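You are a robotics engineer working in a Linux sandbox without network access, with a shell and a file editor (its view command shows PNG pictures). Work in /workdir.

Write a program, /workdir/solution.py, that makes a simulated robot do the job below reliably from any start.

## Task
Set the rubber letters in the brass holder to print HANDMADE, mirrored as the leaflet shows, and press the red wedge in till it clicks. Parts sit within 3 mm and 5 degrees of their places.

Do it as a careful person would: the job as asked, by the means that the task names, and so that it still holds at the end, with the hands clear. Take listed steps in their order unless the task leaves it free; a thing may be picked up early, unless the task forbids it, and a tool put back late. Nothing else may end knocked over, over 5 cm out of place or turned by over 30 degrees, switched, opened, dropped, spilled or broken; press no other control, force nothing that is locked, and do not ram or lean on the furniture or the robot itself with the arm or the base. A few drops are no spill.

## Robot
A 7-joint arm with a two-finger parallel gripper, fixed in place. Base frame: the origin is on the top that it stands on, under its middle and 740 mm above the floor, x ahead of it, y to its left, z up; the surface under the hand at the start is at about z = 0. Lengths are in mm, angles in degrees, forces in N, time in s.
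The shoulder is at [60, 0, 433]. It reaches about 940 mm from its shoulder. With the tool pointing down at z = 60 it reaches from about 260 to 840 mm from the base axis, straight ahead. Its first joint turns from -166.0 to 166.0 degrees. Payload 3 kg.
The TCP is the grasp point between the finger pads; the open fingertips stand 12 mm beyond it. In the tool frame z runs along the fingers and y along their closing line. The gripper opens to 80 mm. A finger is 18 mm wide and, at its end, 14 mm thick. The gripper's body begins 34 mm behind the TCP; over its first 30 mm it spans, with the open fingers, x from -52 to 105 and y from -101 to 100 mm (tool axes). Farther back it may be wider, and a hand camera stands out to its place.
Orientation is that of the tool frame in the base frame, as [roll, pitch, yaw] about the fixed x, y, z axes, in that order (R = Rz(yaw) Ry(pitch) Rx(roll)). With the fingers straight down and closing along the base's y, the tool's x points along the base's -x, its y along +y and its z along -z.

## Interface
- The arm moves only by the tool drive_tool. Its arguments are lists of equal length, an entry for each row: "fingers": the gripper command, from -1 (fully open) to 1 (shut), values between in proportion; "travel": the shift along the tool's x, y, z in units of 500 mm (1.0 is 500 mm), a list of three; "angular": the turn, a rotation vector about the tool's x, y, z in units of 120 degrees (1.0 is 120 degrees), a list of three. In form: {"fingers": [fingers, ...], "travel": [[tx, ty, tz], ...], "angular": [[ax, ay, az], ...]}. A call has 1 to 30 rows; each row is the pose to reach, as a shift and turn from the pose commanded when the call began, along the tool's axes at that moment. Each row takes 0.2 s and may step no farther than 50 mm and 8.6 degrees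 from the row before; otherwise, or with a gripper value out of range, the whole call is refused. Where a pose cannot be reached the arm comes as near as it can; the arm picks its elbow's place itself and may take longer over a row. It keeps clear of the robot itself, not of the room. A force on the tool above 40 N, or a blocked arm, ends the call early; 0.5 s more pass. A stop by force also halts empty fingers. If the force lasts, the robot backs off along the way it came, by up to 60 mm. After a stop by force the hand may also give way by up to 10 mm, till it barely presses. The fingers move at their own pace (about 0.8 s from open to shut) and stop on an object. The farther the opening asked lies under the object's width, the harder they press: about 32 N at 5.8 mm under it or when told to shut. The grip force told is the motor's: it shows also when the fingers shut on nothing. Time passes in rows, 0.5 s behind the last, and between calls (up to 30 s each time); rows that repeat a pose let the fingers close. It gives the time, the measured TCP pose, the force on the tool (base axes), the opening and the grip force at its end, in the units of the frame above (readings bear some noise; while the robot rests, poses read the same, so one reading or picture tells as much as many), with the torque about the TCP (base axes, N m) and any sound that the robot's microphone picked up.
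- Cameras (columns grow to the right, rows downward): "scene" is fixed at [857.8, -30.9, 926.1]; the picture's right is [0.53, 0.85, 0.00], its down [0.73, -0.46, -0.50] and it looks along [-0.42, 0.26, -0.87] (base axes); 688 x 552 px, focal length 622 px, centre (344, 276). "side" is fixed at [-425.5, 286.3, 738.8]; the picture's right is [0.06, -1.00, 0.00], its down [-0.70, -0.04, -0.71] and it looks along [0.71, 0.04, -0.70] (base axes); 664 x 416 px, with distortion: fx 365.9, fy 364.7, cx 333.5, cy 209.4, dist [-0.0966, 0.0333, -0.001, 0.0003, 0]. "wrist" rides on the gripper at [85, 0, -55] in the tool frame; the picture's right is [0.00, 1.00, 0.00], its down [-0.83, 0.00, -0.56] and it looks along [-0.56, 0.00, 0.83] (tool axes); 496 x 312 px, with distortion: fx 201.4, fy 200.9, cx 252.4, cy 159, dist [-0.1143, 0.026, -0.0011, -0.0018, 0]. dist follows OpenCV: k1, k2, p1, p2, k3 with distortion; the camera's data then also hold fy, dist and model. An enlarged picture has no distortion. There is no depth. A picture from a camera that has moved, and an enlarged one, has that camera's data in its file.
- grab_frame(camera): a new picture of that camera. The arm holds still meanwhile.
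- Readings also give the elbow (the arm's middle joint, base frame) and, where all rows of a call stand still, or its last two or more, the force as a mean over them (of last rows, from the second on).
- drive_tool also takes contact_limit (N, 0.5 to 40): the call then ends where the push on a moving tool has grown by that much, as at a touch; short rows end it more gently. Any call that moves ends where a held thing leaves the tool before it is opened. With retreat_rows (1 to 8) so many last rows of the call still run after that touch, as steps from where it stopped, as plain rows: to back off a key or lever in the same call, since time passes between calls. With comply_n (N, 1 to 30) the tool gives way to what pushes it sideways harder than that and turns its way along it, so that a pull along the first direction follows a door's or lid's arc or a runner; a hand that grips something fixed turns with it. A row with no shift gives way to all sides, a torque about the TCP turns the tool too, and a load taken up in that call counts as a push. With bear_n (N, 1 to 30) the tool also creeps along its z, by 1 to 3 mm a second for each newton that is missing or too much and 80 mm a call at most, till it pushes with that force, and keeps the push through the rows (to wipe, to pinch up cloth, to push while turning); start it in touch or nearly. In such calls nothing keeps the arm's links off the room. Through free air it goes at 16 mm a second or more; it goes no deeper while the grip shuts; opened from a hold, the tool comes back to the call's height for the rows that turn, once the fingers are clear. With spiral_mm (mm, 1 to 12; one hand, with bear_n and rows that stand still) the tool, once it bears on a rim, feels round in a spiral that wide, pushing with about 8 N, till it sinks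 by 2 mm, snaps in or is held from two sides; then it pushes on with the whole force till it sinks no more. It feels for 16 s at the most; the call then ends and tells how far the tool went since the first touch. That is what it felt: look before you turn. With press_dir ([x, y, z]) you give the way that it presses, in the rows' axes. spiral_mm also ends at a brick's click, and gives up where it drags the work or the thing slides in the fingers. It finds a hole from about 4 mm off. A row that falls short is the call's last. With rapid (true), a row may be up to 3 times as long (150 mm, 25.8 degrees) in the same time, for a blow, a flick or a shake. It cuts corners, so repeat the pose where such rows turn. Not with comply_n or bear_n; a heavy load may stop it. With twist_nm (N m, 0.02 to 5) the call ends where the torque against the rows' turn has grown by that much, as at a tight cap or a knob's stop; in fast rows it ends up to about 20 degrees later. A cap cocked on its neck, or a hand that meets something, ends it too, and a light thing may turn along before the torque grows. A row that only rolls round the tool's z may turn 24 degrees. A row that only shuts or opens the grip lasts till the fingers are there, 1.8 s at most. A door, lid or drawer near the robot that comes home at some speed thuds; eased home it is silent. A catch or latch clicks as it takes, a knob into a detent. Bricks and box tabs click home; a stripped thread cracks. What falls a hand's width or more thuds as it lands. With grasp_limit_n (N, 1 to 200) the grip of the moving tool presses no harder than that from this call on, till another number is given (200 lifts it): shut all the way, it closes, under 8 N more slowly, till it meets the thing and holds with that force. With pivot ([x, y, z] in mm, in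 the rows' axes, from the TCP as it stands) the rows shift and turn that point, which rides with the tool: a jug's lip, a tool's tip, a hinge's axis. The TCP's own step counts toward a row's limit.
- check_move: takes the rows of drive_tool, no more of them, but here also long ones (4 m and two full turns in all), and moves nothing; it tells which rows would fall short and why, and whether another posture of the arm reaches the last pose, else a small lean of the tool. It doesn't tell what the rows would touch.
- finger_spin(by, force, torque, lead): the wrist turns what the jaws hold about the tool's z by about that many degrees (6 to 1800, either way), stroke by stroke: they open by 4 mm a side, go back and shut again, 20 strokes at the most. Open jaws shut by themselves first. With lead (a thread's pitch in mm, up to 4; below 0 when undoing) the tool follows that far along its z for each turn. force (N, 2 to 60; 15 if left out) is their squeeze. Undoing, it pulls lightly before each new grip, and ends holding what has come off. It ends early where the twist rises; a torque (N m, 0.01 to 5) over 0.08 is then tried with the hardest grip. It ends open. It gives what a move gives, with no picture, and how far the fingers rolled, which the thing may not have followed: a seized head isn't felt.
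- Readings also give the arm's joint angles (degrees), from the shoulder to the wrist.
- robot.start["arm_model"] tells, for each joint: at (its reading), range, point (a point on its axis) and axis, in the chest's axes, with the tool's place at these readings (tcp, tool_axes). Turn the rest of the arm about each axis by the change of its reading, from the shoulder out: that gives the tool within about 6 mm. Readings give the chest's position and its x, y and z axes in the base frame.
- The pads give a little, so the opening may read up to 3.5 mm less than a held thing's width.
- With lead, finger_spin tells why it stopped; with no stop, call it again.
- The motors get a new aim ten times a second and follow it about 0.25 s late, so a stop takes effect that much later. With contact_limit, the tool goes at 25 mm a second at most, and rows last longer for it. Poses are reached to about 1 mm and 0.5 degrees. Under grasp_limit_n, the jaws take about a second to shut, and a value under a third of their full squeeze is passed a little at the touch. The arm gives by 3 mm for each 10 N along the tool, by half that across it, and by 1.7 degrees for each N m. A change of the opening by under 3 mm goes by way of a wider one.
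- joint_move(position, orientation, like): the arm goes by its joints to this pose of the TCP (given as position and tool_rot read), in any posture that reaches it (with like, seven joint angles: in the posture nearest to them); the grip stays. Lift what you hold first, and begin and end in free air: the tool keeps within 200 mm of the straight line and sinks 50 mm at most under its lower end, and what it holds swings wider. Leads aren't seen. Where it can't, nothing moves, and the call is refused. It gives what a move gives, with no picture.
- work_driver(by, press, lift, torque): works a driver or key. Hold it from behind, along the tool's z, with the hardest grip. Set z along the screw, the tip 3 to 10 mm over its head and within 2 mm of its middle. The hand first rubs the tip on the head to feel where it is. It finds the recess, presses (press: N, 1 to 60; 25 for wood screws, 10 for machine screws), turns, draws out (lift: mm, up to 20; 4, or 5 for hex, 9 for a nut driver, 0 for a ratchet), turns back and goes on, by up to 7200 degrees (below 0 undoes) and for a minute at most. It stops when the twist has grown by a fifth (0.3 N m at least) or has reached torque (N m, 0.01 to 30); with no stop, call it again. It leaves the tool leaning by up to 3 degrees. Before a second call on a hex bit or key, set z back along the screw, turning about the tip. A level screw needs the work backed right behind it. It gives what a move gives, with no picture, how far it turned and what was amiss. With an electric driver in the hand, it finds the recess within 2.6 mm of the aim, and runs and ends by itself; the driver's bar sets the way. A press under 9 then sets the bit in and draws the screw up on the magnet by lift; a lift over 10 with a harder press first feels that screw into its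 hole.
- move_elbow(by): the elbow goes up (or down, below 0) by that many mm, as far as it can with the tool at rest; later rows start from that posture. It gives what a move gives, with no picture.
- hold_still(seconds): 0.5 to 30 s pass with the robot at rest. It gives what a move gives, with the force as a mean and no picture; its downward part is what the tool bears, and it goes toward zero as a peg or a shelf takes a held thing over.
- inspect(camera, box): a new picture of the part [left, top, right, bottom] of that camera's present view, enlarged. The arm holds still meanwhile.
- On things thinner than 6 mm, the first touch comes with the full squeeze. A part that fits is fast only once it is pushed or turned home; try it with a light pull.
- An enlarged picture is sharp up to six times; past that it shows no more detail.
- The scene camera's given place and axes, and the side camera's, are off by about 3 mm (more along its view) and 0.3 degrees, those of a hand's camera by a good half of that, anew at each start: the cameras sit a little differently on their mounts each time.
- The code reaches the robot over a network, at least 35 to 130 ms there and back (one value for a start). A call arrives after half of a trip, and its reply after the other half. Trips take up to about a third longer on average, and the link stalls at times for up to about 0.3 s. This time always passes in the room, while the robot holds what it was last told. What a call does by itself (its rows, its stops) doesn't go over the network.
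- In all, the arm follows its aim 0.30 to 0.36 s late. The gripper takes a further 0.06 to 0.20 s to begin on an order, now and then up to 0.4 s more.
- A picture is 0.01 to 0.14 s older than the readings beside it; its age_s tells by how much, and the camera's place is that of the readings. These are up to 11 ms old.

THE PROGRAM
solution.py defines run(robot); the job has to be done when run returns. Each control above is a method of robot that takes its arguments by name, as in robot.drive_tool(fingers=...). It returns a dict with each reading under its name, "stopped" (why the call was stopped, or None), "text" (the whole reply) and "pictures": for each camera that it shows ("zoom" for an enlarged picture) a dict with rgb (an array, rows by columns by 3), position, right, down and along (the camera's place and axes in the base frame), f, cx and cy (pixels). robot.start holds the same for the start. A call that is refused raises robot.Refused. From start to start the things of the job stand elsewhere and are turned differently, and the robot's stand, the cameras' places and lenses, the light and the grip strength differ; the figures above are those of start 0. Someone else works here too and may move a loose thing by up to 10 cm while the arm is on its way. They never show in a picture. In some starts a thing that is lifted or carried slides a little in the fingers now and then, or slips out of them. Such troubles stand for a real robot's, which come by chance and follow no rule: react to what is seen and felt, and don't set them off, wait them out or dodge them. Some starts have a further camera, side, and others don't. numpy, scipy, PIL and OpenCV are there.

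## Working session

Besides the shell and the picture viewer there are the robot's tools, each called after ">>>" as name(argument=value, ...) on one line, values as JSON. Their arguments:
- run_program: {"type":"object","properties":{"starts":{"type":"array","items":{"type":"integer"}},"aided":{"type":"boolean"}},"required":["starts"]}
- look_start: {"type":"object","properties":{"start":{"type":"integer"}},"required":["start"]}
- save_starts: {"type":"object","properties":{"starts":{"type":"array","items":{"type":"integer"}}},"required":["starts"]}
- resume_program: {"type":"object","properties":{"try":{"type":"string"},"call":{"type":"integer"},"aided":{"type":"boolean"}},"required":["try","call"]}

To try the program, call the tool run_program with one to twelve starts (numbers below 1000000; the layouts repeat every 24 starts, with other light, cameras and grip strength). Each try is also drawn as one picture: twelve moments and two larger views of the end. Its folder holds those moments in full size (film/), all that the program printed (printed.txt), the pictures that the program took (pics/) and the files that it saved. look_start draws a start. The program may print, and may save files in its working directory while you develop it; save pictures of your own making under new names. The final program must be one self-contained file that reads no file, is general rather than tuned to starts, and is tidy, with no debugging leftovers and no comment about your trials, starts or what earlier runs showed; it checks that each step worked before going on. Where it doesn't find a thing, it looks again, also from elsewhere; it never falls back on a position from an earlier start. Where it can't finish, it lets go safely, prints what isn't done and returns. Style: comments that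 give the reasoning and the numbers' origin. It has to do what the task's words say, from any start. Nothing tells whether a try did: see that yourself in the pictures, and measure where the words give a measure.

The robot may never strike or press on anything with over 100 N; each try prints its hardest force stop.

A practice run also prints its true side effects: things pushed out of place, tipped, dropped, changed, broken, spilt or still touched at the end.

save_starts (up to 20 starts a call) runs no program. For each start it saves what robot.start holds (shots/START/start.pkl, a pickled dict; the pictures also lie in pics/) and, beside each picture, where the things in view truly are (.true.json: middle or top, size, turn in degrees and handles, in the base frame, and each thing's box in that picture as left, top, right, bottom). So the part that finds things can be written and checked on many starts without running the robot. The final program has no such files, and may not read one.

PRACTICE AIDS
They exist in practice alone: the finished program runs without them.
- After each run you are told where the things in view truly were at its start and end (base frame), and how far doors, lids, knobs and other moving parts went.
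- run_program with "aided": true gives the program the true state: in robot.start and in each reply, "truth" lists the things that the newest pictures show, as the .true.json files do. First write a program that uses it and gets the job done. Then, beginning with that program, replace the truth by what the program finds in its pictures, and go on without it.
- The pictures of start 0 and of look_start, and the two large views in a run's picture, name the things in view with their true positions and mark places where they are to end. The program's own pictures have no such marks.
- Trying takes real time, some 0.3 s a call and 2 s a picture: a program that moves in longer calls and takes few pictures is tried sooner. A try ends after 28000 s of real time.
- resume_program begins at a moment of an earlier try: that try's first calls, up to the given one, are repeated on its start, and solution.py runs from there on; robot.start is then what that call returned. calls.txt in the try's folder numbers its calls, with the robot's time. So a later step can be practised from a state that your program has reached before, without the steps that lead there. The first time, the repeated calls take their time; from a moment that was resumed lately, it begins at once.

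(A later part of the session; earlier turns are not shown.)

```bash
cd /workdir; cat src/70_plan.py
```

```text
# ---------------------------------------------------------------------------------------------
# Choosing grips and places
# ---------------------------------------------------------------------------------------------

PAD = np.mgrid[-8:9:2.0, 0:1, -7:12:2.0].reshape(3, -1).T  # the pad's face, in cells of 4 mm2
PLAY = 12  # the fingers open by this much more than a piece is wide
LOW, HIGH = 28, 72  # the fingers are clear of a piece 28 mm back; at 72 mm all is clear of the parts

# How the closing line may be turned from square to a piece, about the upright and out of the level.
# A lean of 29 degrees reaches the farthest before the hand's end comes down on the bench.
SQUARE = [(0, 0)]
SKEWED = [(skew, 0) for skew in (15, -15, 30, -30, 45)]
LEANING = list(itertools.product((0, 15, -15), (15, -15, 29, -29)))

# A way leads from a pose into free air: shifts from that pose, and the posture at the last of them.
Way = collections.namedtuple("Way", "shifts joints")
Grip = collections.namedtuple("Grip", "held width way askew")
Place = collections.namedtuple("Place", "pose way in_slot")


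def grips(shape, T, turns=SQUARE):
    """Ways to hold a piece, for each closing line: its width, and tool poses with tilts and costs.

    The fingers close across two faces, or askew to them, and the hand tilts about the closing line.
    """
    faces, axes = ConvexHull(shape.vertices).equations, np.vstack([np.eye(3), -np.eye(3)])
    for across in axes[np.abs(axes @ T[2, :3]) < 0.6]:
        down = min(axes[axes @ across == 0], key=lambda axis: axis @ T[2, :3])
        square = pose(rot=np.c_[np.cross(across, down), across, down])
        half = np.abs(square[:3, :3].T @ shape.half)
        offsets = [(u, 0, w - half[2]) for u in (0, 2, -2, 4, -4, 6, -6, 9, -9, 12, -12, 15, -15)
                   for w in range(-7, 8, 2) if abs(u) < half[0]]
        tilts = np.repeat([-40, -30, -20, -10, 0, 10, 20, 30, 40, 45, 50], len(offsets))
        tools = np.tile(np.eye(4), (len(tilts), 1, 1))
        tools[:, :3, :3] = Rotation.from_rotvec(np.outer(tilts, (0, 1, 0)), degrees=True).as_matrix()
        tools[:, :3, 3] = np.resize(offsets, (len(tilts), 3))
        sides = shape.vertices @ across
        pads = [riding(square @ tools, PAD + (0, y, 0)) for y in (sides.min() + 0.5, sides.max() - 0.5)]
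        area = 4.0 * np.all([(faces[:, :3] @ pad.transpose(0, 2, 1) + faces[:, 3:]).max(1) < 0 for pad in pads], 0).sum(1)
        # The hand's body and its camera must not touch the piece either.
        good = (area > 60) & (least_gap(riding(square @ tools, HAND[HAND[:, 2] > -61]),
                                        [(np.eye(4), shape.half)], 8.0) > 6)
        costs = 4000 / np.maximum(area, 1) + 0.2 * np.abs(tilts) + 0.2 * np.abs(tools[:, 0, 3])
        for skew, lean in turns:
            frame = square @ turn("z", skew) @ turn("x", lean)
            # A lean lifts one finger, which still has to reach over the piece's edge.
            keep = good & (area > 6 * abs(lean))
            yield (2 * np.abs(frame[:3, 1]) @ shape.half, T @ frame @ tools[keep], tilts[keep],
                   costs[keep] + 0.3 * (abs(skew) + abs(lean)))


def resting(shape, rest, at=np.zeros(3), yaw=0.0):
    """The pose of a shape that rests on the bench."""
    return pose(at * (1, 1, 0) - UP * apply(rest, shape.vertices)[:, 2].min()) @ turn("z", yaw) @ rest


def rests_for(piece):
    """The rests to set a piece down in: upright if the grip allows; else lying, for another go.

    The wedge stands on a narrow tip and falls over at 4 degrees to its slope. Let go 1.2 degrees
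    to the other side, it rocks back that far; so it is set down in the middle between the two.
    """
    if piece.shape is WEDGE:
        return turn("y", 1.4), [rest for rest, _ in RESTS[WEDGE] if abs(rest[2, 2]) < 0.9]
    return np.eye(4), [turn("y", 90) @ turn("z", roll) for roll in range(0, 360, 90)]


class Planner:
    """Weighs grips and places by how much room they leave. All costs are on one scale."""

    def __init__(self, bench):
        self.bench, self.arm, self.room = bench, bench.arm, bench.room
        self.kinematics = self.arm.kinematics
        self.failures = []  # tool poses where a move or a grip has failed

    def crowding(self, tools, openings, obstacles=None, level=0.0, least=1.2):
        """A cost for each tool pose for being near things; infinite under the least gap.

        Where the bench isn't known to be bare there may be a board, with rims up to 18 mm. With no
        obstacles given, the pose is weighed as if on an endless bare bench.
        """
        tools = np.reshape(tools, (-1, 4, 4))
        fingers = riding(tools, np.vstack([finger_points(opening) for opening in openings]))
        hand = riding(tools, HAND)
        heights, things = hand[..., 2].copy(), []
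        if obstacles is not None:
            low = heights < 40
            heights[low] -= 18 * ~self.bench.is_bare(hand[low])
            things = obstacles + STAND + self.room.walls
        finger_gap = np.minimum(least_gap(fingers, things, 15.0), fingers[..., 2].min(1) - level)
        # The hand's points are far enough apart for a corner to reach 3 mm between them.
        hand_gap = np.minimum(least_gap(hand, things, 40.0) - 3, heights.min(1))
        free = (finger_gap > least) & (hand_gap > least)
        costs = 20 / np.maximum(finger_gap, 0.1) + 60 / np.maximum(hand_gap, 0.1)
        for failed in self.failures if obstacles is not None else []:
            costs += 30 * np.exp(-(length(hand - apply(failed, HAND)).max(1) / 25) ** 2)
        return np.where(free, costs, np.inf)

    def way_out(self, tool, joints, width, obstacles, load, straight=False):
        """A way from a tool pose into free air, both with open fingers and with the load; or None.

        It is straight up if it can be; else it first leads back, and away from the plate or the wall.
        """
        spots = apply(load[0], skin(-load[1], load[1], 7))
        lowest = apply(tool, np.vstack([HAND, finger_points(width), spots]))[:, 2].min()
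        across, back, at = tool[:3, 1], -tool[:3, 2], tool[:3, 3] * (1, 1, 0) + 90 * UP
        away = np.array([gap_to(PLATE, at + step) - gap_to(PLATE, at - step) for step in np.eye(3)]) * (1, 1, 0)
        asides = [[far * way] for far in (50, 100) for way in (away / (length(away) + 1e-9), -self.room.frame[:3, 1])]
        ways = itertools.product((UP, back, back * (1, 1, 0) + 0.2 * UP), [[]] + asides)
        for first, aside in [(UP, [])] if straight else ways:
            first = first - across * (first @ across)
            shifts = list(np.cumsum([LOW * first / length(first)] + aside, 0))
            shifts += [shifts[-1] + UP * max(HIGH - lowest - shifts[-1][2], 15)]
            line = np.vstack([np.linspace(a, b, 6) for a, b in zip([np.zeros(3)] + shifts, shifts)])
            tools = np.array([pose(step) @ tool for step in line])
            if (np.isinf(self.crowding(tools, [width + PLAY], obstacles + moved(tool, [load]), least=0.2)).any()
                    or least_gap(riding(tools, spots), obstacles + STAND + self.room.walls)[1:].min() < -2.5):
                continue
            postures, reached = self.kinematics.follow(tools, joints, 20)
            if (reached.all() and np.abs(np.diff(postures, axis=0)).max() < 20
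                    and self.room.arm_gap(postures).min() > 5):
                return Way(shifts, postures[-1])
        return None

    def slot_place(self, piece, held, width, slot, least):
        """The slot as a place for a piece held so, or None. It is entered from straight above."""
        target, obstacles = self.bench.holder @ slot, self.bench.obstacles(piece)
        tool = target @ inverse(held)
        if abs(held[1, 1]) < 0.98 or np.isinf(self.crowding(tool, [width, width + PLAY], obstacles, least=least)[0]):
            return None
        for joints in self.room.postures(tool):
            way = self.way_out(tool, joints, width, obstacles, (held, piece.shape.half), straight=True)
            if way:
                return Place(target, way, True)
        return None

    def spots(self, piece):
        """Bare spots where the hand can work from all sides: roomy ones on the piece's way first."""
        room = cv2.distanceTransform(self.bench.bare.astype(np.uint8), cv2.DIST_L2, 5)[::7, ::7] * self.bench.CELL
        spots, room = self.bench.cells[::7, ::7][room > 20], room[room > 20]
        reach = length((spots - self.kinematics.points[0])[:, :2])
        good = (reach > 360) & (reach < 740) & self.room.on_bench(spots, 60)
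        good &= least_gap(spots[:, None] + 10 * UP, self.bench.obstacles(piece), 100.0) > 55
        good &= least_gap(spots[:, None] + 90 * UP, STAND + self.room.walls, 200.0) > 135
        costs = length(spots - piece.centre) + length(spots - self.bench.holder[:3, 3]) - 2 * room.clip(0, 60)
        return spots[good][np.argsort(costs[good])][:90]

    def next_grips(self, piece, rest):
        """The grip that stands a piece up from a lying rest where nothing is in the way, if any."""
        lying, upright = resting(piece.shape, rest), resting(piece.shape, rests_for(piece)[0])
        options = []
        for width, tools, _, costs in grips(piece.shape, lying) if abs(rest[2, 2]) < 0.7 else []:
            costs = costs + self.crowding(tools, [width]) + self.crowding(upright @ inverse(lying) @ tools, [width])
            options += [(cost, inverse(tool) @ lying) for cost, tool in zip(costs, tools) if np.isfinite(cost)]
        return [held for _, held in sorted(options, key=lambda entry: entry[0])[:1]]

    def bench_place(self, piece, held, width, rest, joints, least):
        """A bare spot to set a piece down in a rest, with room to take it up again; or None."""
        if np.isinf(self.crowding(resting(piece.shape, rest) @ inverse(held), [width], least=least)[0]):
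            return None
        spots, obstacles = self.spots(piece), self.bench.obstacles(piece)
        helds = self.next_grips(piece, rest) + [held]
        for first in range(0, len(spots), 15):
            targets = np.array([resting(piece.shape, rest, at, yaw)
                                for at in spots[first:first + 15] for yaw in range(0, 360, 24)])
            costs = sum(self.crowding(targets @ inverse(each), [width + PLAY], obstacles, least=least) for each in helds)
            for each in helds:
                targets, costs = targets[np.isfinite(costs)], costs[np.isfinite(costs)]
                postures, reached = self.room.solve(targets @ inverse(each))
                costs = np.where(reached, costs + self.kinematics.strain(postures), np.inf)
            costs += 0.1 * length(postures - joints)
            for i in [i for i in np.argsort(costs) if reached[i]][:5]:
                way = self.way_out(targets[i] @ inverse(held), postures[i], width, obstacles, (held, piece.shape.half))
                if way:
                    return Place(targets[i], way, False)
        return None

    def spot_free(self, piece, grip, place):
        """Whether a place on the bench still suits, after a look at it and at the piece in the hand."""
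        obstacles = self.bench.obstacles(piece)
        room = self.crowding(place.pose @ inverse(grip.held), [grip.width + PLAY], obstacles, least=0.2)
        return np.isfinite(room[0]) and least_gap(place.pose[None, None, :3, 3], obstacles)[0] > 30

    def place(self, piece, grip, slot):
        """Where the piece in the hand goes: to its slot, or else down on the bench; None if nowhere."""
        upright, lying = rests_for(piece)
        place = slot is not None and not grip.askew and self.slot_place(piece, grip.held, grip.width, slot, 0.2)
        lying.sort(key=lambda rest: -rest[2, :3] @ piece.pose[2, :3])
        for rest in [upright] + lying + [pose(rot=piece.pose[:3, :3])]:
            place = place or self.bench_place(piece, grip.held, grip.width, rest, self.arm.joints, 0.5)
        return place or None

    def grip(self, piece, slot):
        """The best grip for the farthest aim that a piece can be taken to in one go, or None."""
        obstacles = self.bench.obstacles(piece)
        (upright, lying), present = rests_for(piece), pose(rot=piece.pose[:3, :3])
        aims = [[None]] * (slot is not None) + [[upright], lying, [present]]
        for turns in (SQUARE, SKEWED, LEANING):
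            lines = []
            for width, tools, tilts, costs in grips(piece.shape, piece.pose, turns):
                costs = costs + self.crowding(tools, [width, width + PLAY], obstacles, piece.level)
                # At the end of the reach every millimetre towards the shoulder counts.
                costs += 2 * np.maximum(length(tools[:, :3, 3] - self.kinematics.points[0]) - 900, 0)
                free = np.isfinite(costs)
                if free.any():
                    lines.append((width, tools[free], tilts[free], costs[free]))
            for rests in aims if turns is SQUARE else [[present]]:
                grip = self.grip_for(piece, lines, rests, slot, turns is not SQUARE)
                if grip:
                    return grip
        return None

    def grip_for(self, piece, lines, rests, slot, askew):
        """The best of these grips that also fits at one of the rests; no rest stands for the slot."""
        obstacles, options = self.bench.obstacles(piece), []
        for (width, tools, tilts, costs), rest in itertools.product(lines, rests):
            target = self.bench.holder @ slot if rest is None else resting(piece.shape, rest)
            ends = target @ inverse(piece.pose) @ tools
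            if abs(ends[0, 2, 1]) > 0.6 or (rest is None and abs(ends[0, :3, 1] @ target[:3, 1]) < 0.98):
                continue
            costs = costs + self.crowding(ends, [width, width + PLAY], obstacles if rest is None else None)
            for tilt in np.unique(tilts[np.isfinite(costs)]):
                i = np.argmin(np.where(tilts == tilt, costs, np.inf))
                options.append((costs[i], width, tools[i], ends[i], rest))
        if not options:
            return None
        costs, _, tools, ends, _ = zip(*options)
        postures, reached = self.room.solve(tools)
        costs = costs + self.kinematics.strain(postures) + 0.02 * length(postures - self.arm.joints)
        if rests[0] is None:
            finals, there = self.room.solve(ends)
            costs, reached = costs + self.kinematics.strain(finals), reached & there
        for i in [i for i in np.argsort(costs) if reached[i]][:12]:
            _, width, tool, _, rest = options[i]
            held = inverse(tool) @ piece.pose
            way = self.way_out(tool, postures[i], width, obstacles, (held, piece.shape.half))
            if way and (self.slot_place(piece, held, width, slot, 1.2) if rest is None else
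                        self.bench_place(piece, held, width, rest, way.joints, 1.2)):
                return Grip(held, width, way, askew)
        return None

    def blockers(self, slot):
        """The loose pieces where a piece and the fingers round it go down to a slot."""
        at = self.bench.holder @ shift(slot[0, 3])
        zone = [box(at, (-9, -9, 9), (22, 9, 100)), box(at, (-14, -44, 27), (18, 44, 100))]
        return [piece for piece in self.bench.loose
                if least_gap(apply(piece.pose, skin(-piece.shape.half, piece.shape.half, 5))[None], zone)[0] < 0]

    def slots_roomy(self, holder):
        """Whether the stand, the walls and the arm's reach leave the hand 5 mm at each empty slot."""
        slots = [slot for _, slot in STEPS[len(self.bench.placed):]]
        tools = np.array([holder @ slot @ shift(z=14) @ tool_down(yaw, tilt)
                          for slot in slots for yaw in (0, 180) for tilt in (-15, 0, 15, 30)])
        good = np.isfinite(self.crowding(tools, [20 + PLAY], [], least=5))
        if good.reshape(len(slots), -1).any(1).all():
            good[good] = self.room.solve(tools[good])[1]
        return good.reshape(len(slots), -1).any(1).all()

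    def holder_drag(self):
        """The shortest free drag that gives all slots room: a grip on the holder's walls, and the shift."""
        bench, holder = self.bench, self.bench.holder
        outline = apply(holder, skin((-100, -22, 5), (100, 22, 5), 8))
        footprint = box(holder, (-100, -22, 0), (100, 22, 25))
        others = [piece.box for piece in bench.loose] + STAND + self.room.walls
        tools = np.array([holder @ shift(x, 0, 24) @ tool_down(yaw, tilt)
                          for x in (0, 30, -30, 60, -60) for tilt in (0, 15) for yaw in (0, 180)])
        tools = tools[np.isfinite(self.crowding(tools, [38 + PLAY], bench.obstacles()))]
        for far, angle in itertools.product((15, 30, 45, 70, 100), range(0, 360, 30)):
            drag = apply(turn("z", angle), (far, 0, 0))
            swept = np.vstack([outline + drag * share for share in np.linspace(0, 1, 5)])
            # The chart has no bare cells right next to the holder's own edges.
            if (least_gap(swept[None], others)[0] < 5 or not bench.is_bare(swept[gap_to(footprint, swept) > 22]).all()
                    or not self.slots_roomy(pose(drag) @ holder)):
                continue
            for tool in tools[np.isfinite(self.crowding(pose(drag) @ tools, [38 + PLAY], others))]:
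                for joints in self.room.postures(tool):
                    postures, reached = self.kinematics.follow(
                        [pose(step) @ tool for step in (drag, drag + HIGH * UP, HIGH * UP)], joints, 20)
                    if reached.all():
                        return Grip(inverse(tool) @ holder, 38, Way([LOW * UP, HIGH * UP], postures[-1]), False), drag
        return None
```

```bash
cd /workdir; cat src/50_arm.py
```

```text
# ---------------------------------------------------------------------------------------------
# The arm, the hand and what they must keep clear of
# ---------------------------------------------------------------------------------------------

# The robot's own stand, measured in rectified pictures: the raised plate, its foot, the post on it
# with its head, and the arm's first links.
PLATE = box(np.eye(4), (-218, -133, 74), (149, 218, 101))
STAND = [PLATE, box(np.eye(4), (-90, -95, 0), (120, 95, 75)),
         box(shift(-165, 165), (-26, -26, 100), (26, 26, 880)),
         box(shift(-165, 165), (-80, -80, 880), (80, 80, 1100)),
         box(np.eye(4), (-95, -95, 100), (135, 95, 480))]

# The hand in the tool frame. Its body is 34 mm behind the TCP and widens towards the wrist; the
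# camera is a 26 mm cube on a stalk, and a black box sits opposite. The sizes are the robot's data,
# refined by pictures and by touching the bench with the hand tilted.
CAMERA = shift(85, 0, -55) @ turn("y", -34.3) @ turn("z", 90)
HAND = np.vstack([skin((-22, -102, -60), (22, 102, -34), 15), skin((-33, -105, -150), (33, 105, -70), 22),
                  skin((-52, -21, -90), (-22, 21, -43), 15),
                  apply(CAMERA, skin((-13, -13, -26), (13, 13, 0), 13)),
                  np.linspace((35, 0, -100), (90, 0, -66), 5)])
# A finger, from the middle of its pad: the tip, and the link that slants out to the hand.
FINGERTIP = 12
FINGER = [((-9, 0, -8), (9, 14, FINGERTIP)), ((-11, 3, -40), (11, 27, -14))]


def finger_points(opening):
    one = np.vstack([skin(*FINGER[0], 5), skin(*FINGER[1], 12)]) + (0, opening / 2, 0)
    return np.vstack([one, one * (1, -1, 1)])


def hand_boxes(opening):
    """What of the hand is in the camera's view."""
    sides = [turn("z", angle) @ shift(y=opening / 2) for angle in (0, 180)]
    parts = FINGER + [((-10, 2, -16), (10, 18, -6))]
    return [box(side, *part) for side in sides for part in parts] + [box(np.eye(4), (-23, -102, -60), (23, 102, -34))]


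def riding(tools, points):
    """Points of the tool frame, for each of several tool poses."""
    tools = tools.astype(np.float32)
    return (tools[:, :3, :3] @ np.float32(points.T) + tools[:, :3, 3:]).transpose(0, 2, 1)


def least_gap(spots, obstacles, cap=60.0):
    """For each set of points, their least distance from the obstacles, up to a cap."""
    low, high = spots.min(1), spots.max(1)
    gaps = np.full(len(spots), cap)
    for middle, half in obstacles:
        # Bounding boxes, in the obstacle's axes, pass over the sets that cannot be any nearer.
        over = np.abs(apply(inverse(middle), (low + high) / 2)) - (high - low) / 2 @ np.abs(middle[:3, :3]) - half
        near = length(np.maximum(over, 0)) <= np.maximum(gaps, 0)
        if near.any():
            gaps[near] = np.minimum(gaps[near], gap_to((middle, half), spots[near]).min(1))
    return gaps


def tool_down(yaw, tilt=0.0):
    """The tool's turn with its camera towards yaw; a tilt above 0 lifts the camera."""
    return turn("z", yaw) @ turn("x", 180) @ turn("y", tilt)


class Kinematics:
    """The arm's model from robot.start, for many postures at once."""

    def __init__(self, start):
        model, chest = start["arm_model"], np.array(start["chest position"], float)
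        self.zero = np.array(model["at"], float)
        self.points = np.array(model["point"], float) + chest
        self.axes = np.array(model["axis"], float)
        self.axes /= length(self.axes)[:, None]
        self.tool = pose(np.array(model["tcp"]) + chest, np.array(model["tool_axes"], float).T)
        # 6 degrees of each range are kept for corrections; the elbow stays well short of stretched.
        self.low, self.high = (np.array(model["range"], float) + (6, -6)).T
        self.low[3] = 38

    def forward(self, joints):
        """Tool poses, and each joint's point and axis."""
        joints = np.atleast_2d(joints)
        chain = np.tile(np.eye(4), (len(joints), 1, 1))
        link, points, axes = chain.copy(), [], []
        for point, axis, angle in zip(self.points, self.axes, (joints - self.zero).T):
            points.append(chain[:, :3, :3] @ point + chain[:, :3, 3])
            axes.append(chain[:, :3, :3] @ axis)
            link[:, :3, :3] = Rotation.from_rotvec(np.outer(angle, axis), degrees=True).as_matrix()
            link[:, :3, 3] = point - link[:, :3, :3] @ point
            chain = chain @ link
        return chain @ self.tool, np.stack(points, 1), np.stack(axes, 1)

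    def solve(self, goals, swivel, aside):
        """Postures for tool poses with the elbow and the wrist turned about that far aside."""
        bearing = heading((goals[:, :3, 3] - self.points[0]).T)
        seeds = np.tile([0.0, 30, swivel, 120, aside, 25, 0], (len(goals), 1))
        seeds[:, 0] = bearing - swivel
        seeds[:, 6] = (bearing - aside - heading(goals[:, :3, 1].T) + 90 + 225) % 360 - 225
        joints, reached = self.follow(goals, seeds, 30)
        return joints, reached & (np.abs(joints[:, 2]) < 58)  # beyond that the elbow hangs down

    def follow(self, goals, seeds, rounds=12):
        """Postures for tool poses near the given postures, and whether each was reached."""
        goals = np.reshape(goals, (-1, 4, 4))
        joints = seeds = np.broadcast_to(seeds, (len(goals), 7))
        for count in range(rounds):
            joints = np.clip(joints, self.low, self.high)
            tools, points, axes = self.forward(joints)
            # A lever of 300 mm makes shifts and turns (in radians) comparable.
            turns = goals[:, :3, :3] @ tools[:, :3, :3].transpose(0, 2, 1)
            error = np.hstack([(goals - tools)[:, :3, 3] / 300, Rotation.from_matrix(turns).as_rotvec()])
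            slope = np.concatenate([np.cross(axes, tools[:, None, :3, 3] - points) / 300, axes], 2)
            # The spare joint goes to keeping the elbow where it was and all joints off their ends.
            pull = np.clip(joints, self.low + 12, self.high - 12) - joints
            pull = np.radians(pull + (seeds - joints) * (0, 0, 0.2, 0, 0.02, 0, 0)) * (count < rounds - 12)
            for _ in range(2):
                solver = slope @ np.linalg.inv(slope.transpose(0, 2, 1) @ slope + 1e-3 * np.eye(6))
                step = pull + np.einsum("nij,nj->ni", solver, error - np.einsum("nij,ni->nj", slope, pull))
                slope[np.where(step < 0, joints <= self.low, joints >= self.high)] = 0
            joints = joints + np.degrees(step / np.maximum(1, np.abs(step).max(1, keepdims=True) / 0.3))
        return np.clip(joints, self.low, self.high), length(error) < 0.003

    def strain(self, joints):
        """A cost for postures with the elbow or the wrist turned aside, or a joint near its end."""
        to_end = np.minimum(joints - self.low, self.high - joints)
        return np.abs(joints) @ (0, 0, 0.3, 0, 0.08, 0, 0) + np.maximum(10 - to_end, 0).sum(-1)

    def balls(self, joints):
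        """Balls that cover the wrist, the forearm and the elbow: their middles and radii."""
        tools, points, axes = self.forward(joints)
        wrist, forearm, sideways = points[:, 5], -axes[:, 4], axes[:, 5]
        balls = [(tools[:, :3, 3] - back * tools[:, :3, 2], 52) for back in (150, 200, 245)]
        # The forearm runs along its joint's axis, and comes to the wrist from one side.
        balls += [(wrist + up * forearm + side * sideways, radius) for up, side, radius in
                  ((0, -10, 62), (0, 65, 65), (120, 70, 52), (220, 0, 63), (280, 0, 63), (335, 0, 63))]
        balls += [(points[:, 3] + side * axes[:, 3], 70) for side in (-50, 50)]
        middles, radii = zip(*balls)
        return np.stack(middles, 1), np.array(radii)


# How far the elbow and the wrist are turned aside. The elbow is up if it can be, and swings away
# from the post if it must. Close to the base only a wrist turned aside reaches down, and next to the
# wall only an elbow swung far out passes under the shelf.
POSTURES = [(0, 0), (30, 0), (-30, 0), (0, 70), (0, -70), (70, -110), (-70, 110)]


class Room:
    """The stand, the leaflet, the walls and the shelf. The frame is the leaflet's, square to the walls."""

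    def __init__(self, kinematics, leaflet, frame):
        self.kinematics, self.frame = kinematics, frame
        self.sheet = box(leaflet @ turn("x", SHEET_SLOPE), (-SHEET_WIDTH / 2 - 3, -5, -STAND_DEPTH),
                         (SHEET_WIDTH / 2 + 3, SHEET_HEIGHT + 3, 6))
        # The bench ends at walls 200 mm behind the leaflet's edge and 750 mm to its right. A shelf on
        # brackets, 590 mm up, comes as far forward as that edge. All are given 20 to 40 mm to spare.
        self.screens = STAND + [self.sheet]
        self.walls = [self.sheet, box(frame, (-2000, 180, 0), (2000, 600, 2000)),
                      box(frame, (710, -2000, 0), (1200, 600, 2000)),
                      box(frame, (-2000, -28, 570), (2000, 600, 900)),
                      box(frame, (-2000, 40, 490), (2000, 600, 600))]

    def on_bench(self, points, border=0):
        local = apply(inverse(self.frame), points)
        return ((np.abs(local[..., 0]) < 700 - border) & (local[..., 1] > -560 + border)
                & (local[..., 1] < 170 - border))

    def arm_gap(self, joints):
        middles, radii = self.kinematics.balls(joints)
        gaps = [gap_to(obstacle, middles) for obstacle in self.walls + STAND[:-1]] + [middles[..., 2]]
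        column = gap_to(STAND[-1], middles[:, :5]) - radii[:5]  # the wrist against the first links
        return np.minimum((np.min(gaps, 0) - radii).min(1), column.min(1))

    def solve(self, goals, kinds=POSTURES):
        """Postures for tool poses, and whether each was reached with the arm in the clear."""
        goals = np.reshape(goals, (-1, 4, 4))
        joints, good = np.zeros((len(goals), 7)), np.zeros(len(goals), bool)
        for swivel, aside in kinds:
            rest = ~good
            if rest.any():
                joints[rest], good[rest] = self.kinematics.solve(goals[rest], swivel, aside)
                good[rest] &= self.arm_gap(joints[rest]) > 10
        return joints, good

    def postures(self, goal):
        """Each kind of posture that reaches a tool pose."""
        found = (self.solve(goal, [kind]) for kind in POSTURES)
        return (joints[0] for joints, good in found if good[0])

    def free_gap(self, joints, body):
        """The room that postures leave on all sides, with all loose things counted 55 mm high."""
        tools = self.kinematics.forward(joints)[0]
        floor = box(np.eye(4), (-3000, -3000, -500), (3000, 3000, 55))
        spots = riding(tools, np.vstack([HAND, body]))
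        return np.minimum(least_gap(spots, self.walls + STAND + [floor]), self.arm_gap(joints))


EMPTY = 8  # fingers that shut farther than this hold nothing; the wedge's tip is the thinnest thing


class Stuck(Exception):
    """A step cannot be done."""


class Arm:
    """The robot's controls, in terms of poses."""

    def __init__(self, robot):
        self.robot, self.kinematics = robot, Kinematics(robot.start)
        self.room = None
        self.reply, self.opening_asked = robot.start, 80.0
        self.load = None  # the box of what is held, in the tool frame
        self.drops = []  # the places where it slipped out
        self.mount, self.sounds = np.eye(4), []
        self.lens = View(robot.start["pictures"]["wrist"])

    @property
    def tool(self):
        angles = Rotation.from_euler("xyz", self.reply["tool_rot"], degrees=True)
        return pose(self.reply["position"], angles.as_matrix())

    @property
    def joints(self):
        return np.array(self.reply["joint angles"], float)

    def call(self, control, **arguments):
        """Works a control and keeps its readings; false if it was refused or stopped."""
        try:
            self.reply = control(**arguments)
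        except self.robot.Refused:
            return False
        self.sounds += [line for line in self.reply["text"].splitlines() if line.startswith("heard")]
        if self.load is not None and self.reply["opening"] < EMPTY:
            self.load = None
            self.drops.append(self.tool[:3, 3])
        return not self.reply["stopped"]

    def drive(self, steps, **options):
        """One call of drive_tool; each row is a shift and a rotation vector in the tool's axes."""
        steps = np.atleast_2d(steps).astype(float)
        return self.call(self.robot.drive_tool, fingers=[float(1 - self.opening_asked / 40)] * len(steps),
                         travel=(steps[:, :3] / 500).tolist(), angular=(steps[:, 3:] / 120).tolist(), **options)

    def move(self, goal, row=25.0, **options):
        """A straight move in rows of that length; false if it was stopped on the way."""
        while True:
            step = step_of(inverse(self.tool) @ goal)
            rows = int(max(1, np.ceil(length(step[:3]) / row), np.ceil(length(step[3:]) / 6)))
            if not self.drive(np.outer(np.arange(1, min(rows, 30) + 1) / rows, step), **options):
                return False
            if rows <= 30:
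                return True

    def settle(self, goal, within=0.35):
        """Trims the pose. The joints have about 0.5 mm of play, so full corrections would overshoot."""
        for _ in range(5):
            step = step_of(inverse(self.tool) @ goal)
            if length(step[:2]) < within and abs(step[2]) < 2 * within and length(step[3:]) < 0.5:
                break
            self.drive(step * (0.6 if length(step[:3]) < 2 else 1.0))

    def grip(self, opening):
        self.opening_asked = float(np.clip(opening, 0, 80))
        self.drive(np.zeros(6))
        self.drive(np.zeros((2, 6)))
        return self.reply["opening"]

    def body(self):
        """Points on the fingers and on what they hold."""
        fingers = finger_points(self.reply["opening"])
        if self.load is None:
            return fingers
        return np.vstack([fingers, apply(self.load[0], skin(-self.load[1], self.load[1], 10))])

    def route(self, end):
        """Postures that lead to a posture through free air, or None."""
        begin, body = self.joints, self.body()
        ends = self.kinematics.forward([begin, end])[0][:, :3, 3]
        end_gaps = self.room.free_gap(np.array([begin, end]), body)

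        def free(a, b):
            line = np.linspace(a, b, int(np.abs(b - a).max() / 3) + 3)
            spots = self.kinematics.forward(line)[0][:, :3, 3]
            # What slips out over the plate or beyond the bench would be out of reach.
            beyond = (gap_to(PLATE, spots * (1, 1, 0) + 90 * UP) < 0) | ~self.room.on_bench(spots)
            if self.load is not None and beyond[1:].any():
                return False
            # An end of the way may itself be tight, as next to the plate; from there it has to open up.
            wanted = (end_gaps - 3 + 0.06 * length(spots[:, None] - ends)).min(1).clip(None, 20)
            return (self.room.free_gap(line, body) > wanted).all()

        if free(begin, end):
            return [end]
        # Detours: over each end, higher and at a middling distance from the shoulder.
        shoulder = self.kinematics.points[0] * (1, 1, 0)

        def over(joints):
            tool = self.kinematics.forward(joints)[0][0]
            out = (tool[:3, 3] - shoulder) * (1, 1, 0)
            goals = [pose(shoulder + out / length(out) * radius + (0, 0, z)) @ tool_down(heading(out) + 180)
                     for z in (160, 240, 320) for radius in (np.clip(length(out), 330, 620), 400, 320)]
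            upright, reached = self.room.solve(goals)
            upright = upright[reached]
            turned = upright.copy()
            turned[:, 6] = joints[6]
            lifted, reached = self.kinematics.follow([shift(z=z) @ tool for z in (50, 110, 200)], joints)
            return [joints] + [q for q in [*lifted[reached], *turned, *upright] if free(joints, q)]

        pairs = itertools.product(over(begin), over(end))
        for a, b in sorted(pairs, key=lambda p: length(p[0] - begin) + length(p[1] - p[0]) + length(end - p[1])):
            if free(a, b):
                return [q for q in (a, b) if q is not begin and q is not end] + [end]
        return None

    def swing(self, end):
        """Goes along the straight line in joint space to a posture; false if it was stopped."""
        before = self.reply
        tools = self.kinematics.forward(np.linspace(self.joints, end, 31))[0]
        angles = Rotation.from_matrix(tools[-1, :3, :3]).as_euler("xyz", degrees=True)
        done = self.call(self.robot.joint_move, position=tools[-1, :3, 3].tolist(),
                         orientation=angles.tolist(), like=end.tolist())
        if self.reply is not before:
            return done
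        # Close to the robot's stand joint_move is refused, while rows still go there.
        return (self.drive([step_of(inverse(self.tool) @ tool) for tool in tools[1:]], contact_limit=8)
                and apart(self.tool, tools[-1])[0] < 10)

    def travel(self, end):
        """Goes to a posture through free air; false if there is no way or the move was stopped."""
        way = self.route(end)
        for target in way or []:
            begin = self.joints
            # Short legs keep the arm on the line in joint space that was checked.
            legs = int(np.ceil(max(np.abs(target - begin)[:6].max() / 40, abs(target - begin)[6] / 120, 1)))
            if not all(map(self.swing, np.linspace(begin, target, legs + 1)[1:])):
                return False
        return way is not None

    def look_from(self, point, distance, elevations, azimuths=range(0, 360, 20)):
        """Takes the hand camera to the nearest free place that has the point in plain view."""
        goals, costs = [], []
        for azimuth, (rank, elevation), aside, farther in itertools.product(
                azimuths, enumerate(elevations), (0, -20), (1, 1.3)):
            eye = apply(turn("z", azimuth) @ turn("y", -elevation), (distance * farther, 0, 0)) + point
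            # With the tool straight down the camera looks down at 56 degrees.
            goals.append(pose(eye) @ tool_down(azimuth, elevation - 56 + aside) @ pose(-CAMERA[:3, 3]))
            costs.append(60 * rank + 200 * (farther - 1))
        goals = np.array(goals)
        joints, good = self.room.solve(goals)
        good &= self.room.free_gap(joints, self.body()) > 12
        good &= ~hidden(self.room.screens, (goals @ CAMERA)[:, :3, 3], np.asarray(point, float), 2)
        costs = np.array(costs) + length((joints - self.joints) * (1, 1, 1, 1, 1, 1, 0.5))
        order = np.argsort(costs)
        return any(self.travel(joints[i]) for i in order[good[order]][:4])

    def camera(self):
        """The hand camera as it stands now, for aiming."""
        riders = hand_boxes(self.reply["opening"]) + ([] if self.load is None else [self.load])
        self.lens.pose = self.tool @ CAMERA @ self.mount
        self.lens.screens = moved(self.tool, riders) + (self.room.screens if self.room else [])
        return self.lens

    def view(self, picture):
        view = View(picture, self.mount)
        view.screens = self.camera().screens
        return view

    def frame(self):
        return self.view(self.robot.grab_frame(camera="wrist")["pictures"]["wrist"])

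    def zoom(self, points, border):
        """An enlarged picture of these points, with that many mm round them; None if out of view."""
        lens, points = self.camera(), np.atleast_2d(points)
        if not lens.shows(points.mean(0), 4):
            return None
        rays = apply(inverse(lens.pose), points)
        pixels = cv2.projectPoints(rays, np.zeros(3), np.zeros(3), lens.K, lens.dist)[0][:, 0]
        half = (pixels.max(0) - pixels.min(0)) / 2 + border * lens.scale(points.mean(0))
        half = lens.size * np.clip((half / lens.size).max(), 1 / 12, 0.49)  # sharp up to six times
        middle = np.clip((pixels.max(0) + pixels.min(0)) / 2, half, lens.size - half)
        edges = [int(round(value)) for value in (*(middle - half), *(middle + half))]
        return self.view(self.robot.inspect(camera="wrist", box=edges)["pictures"]["zoom"])
```

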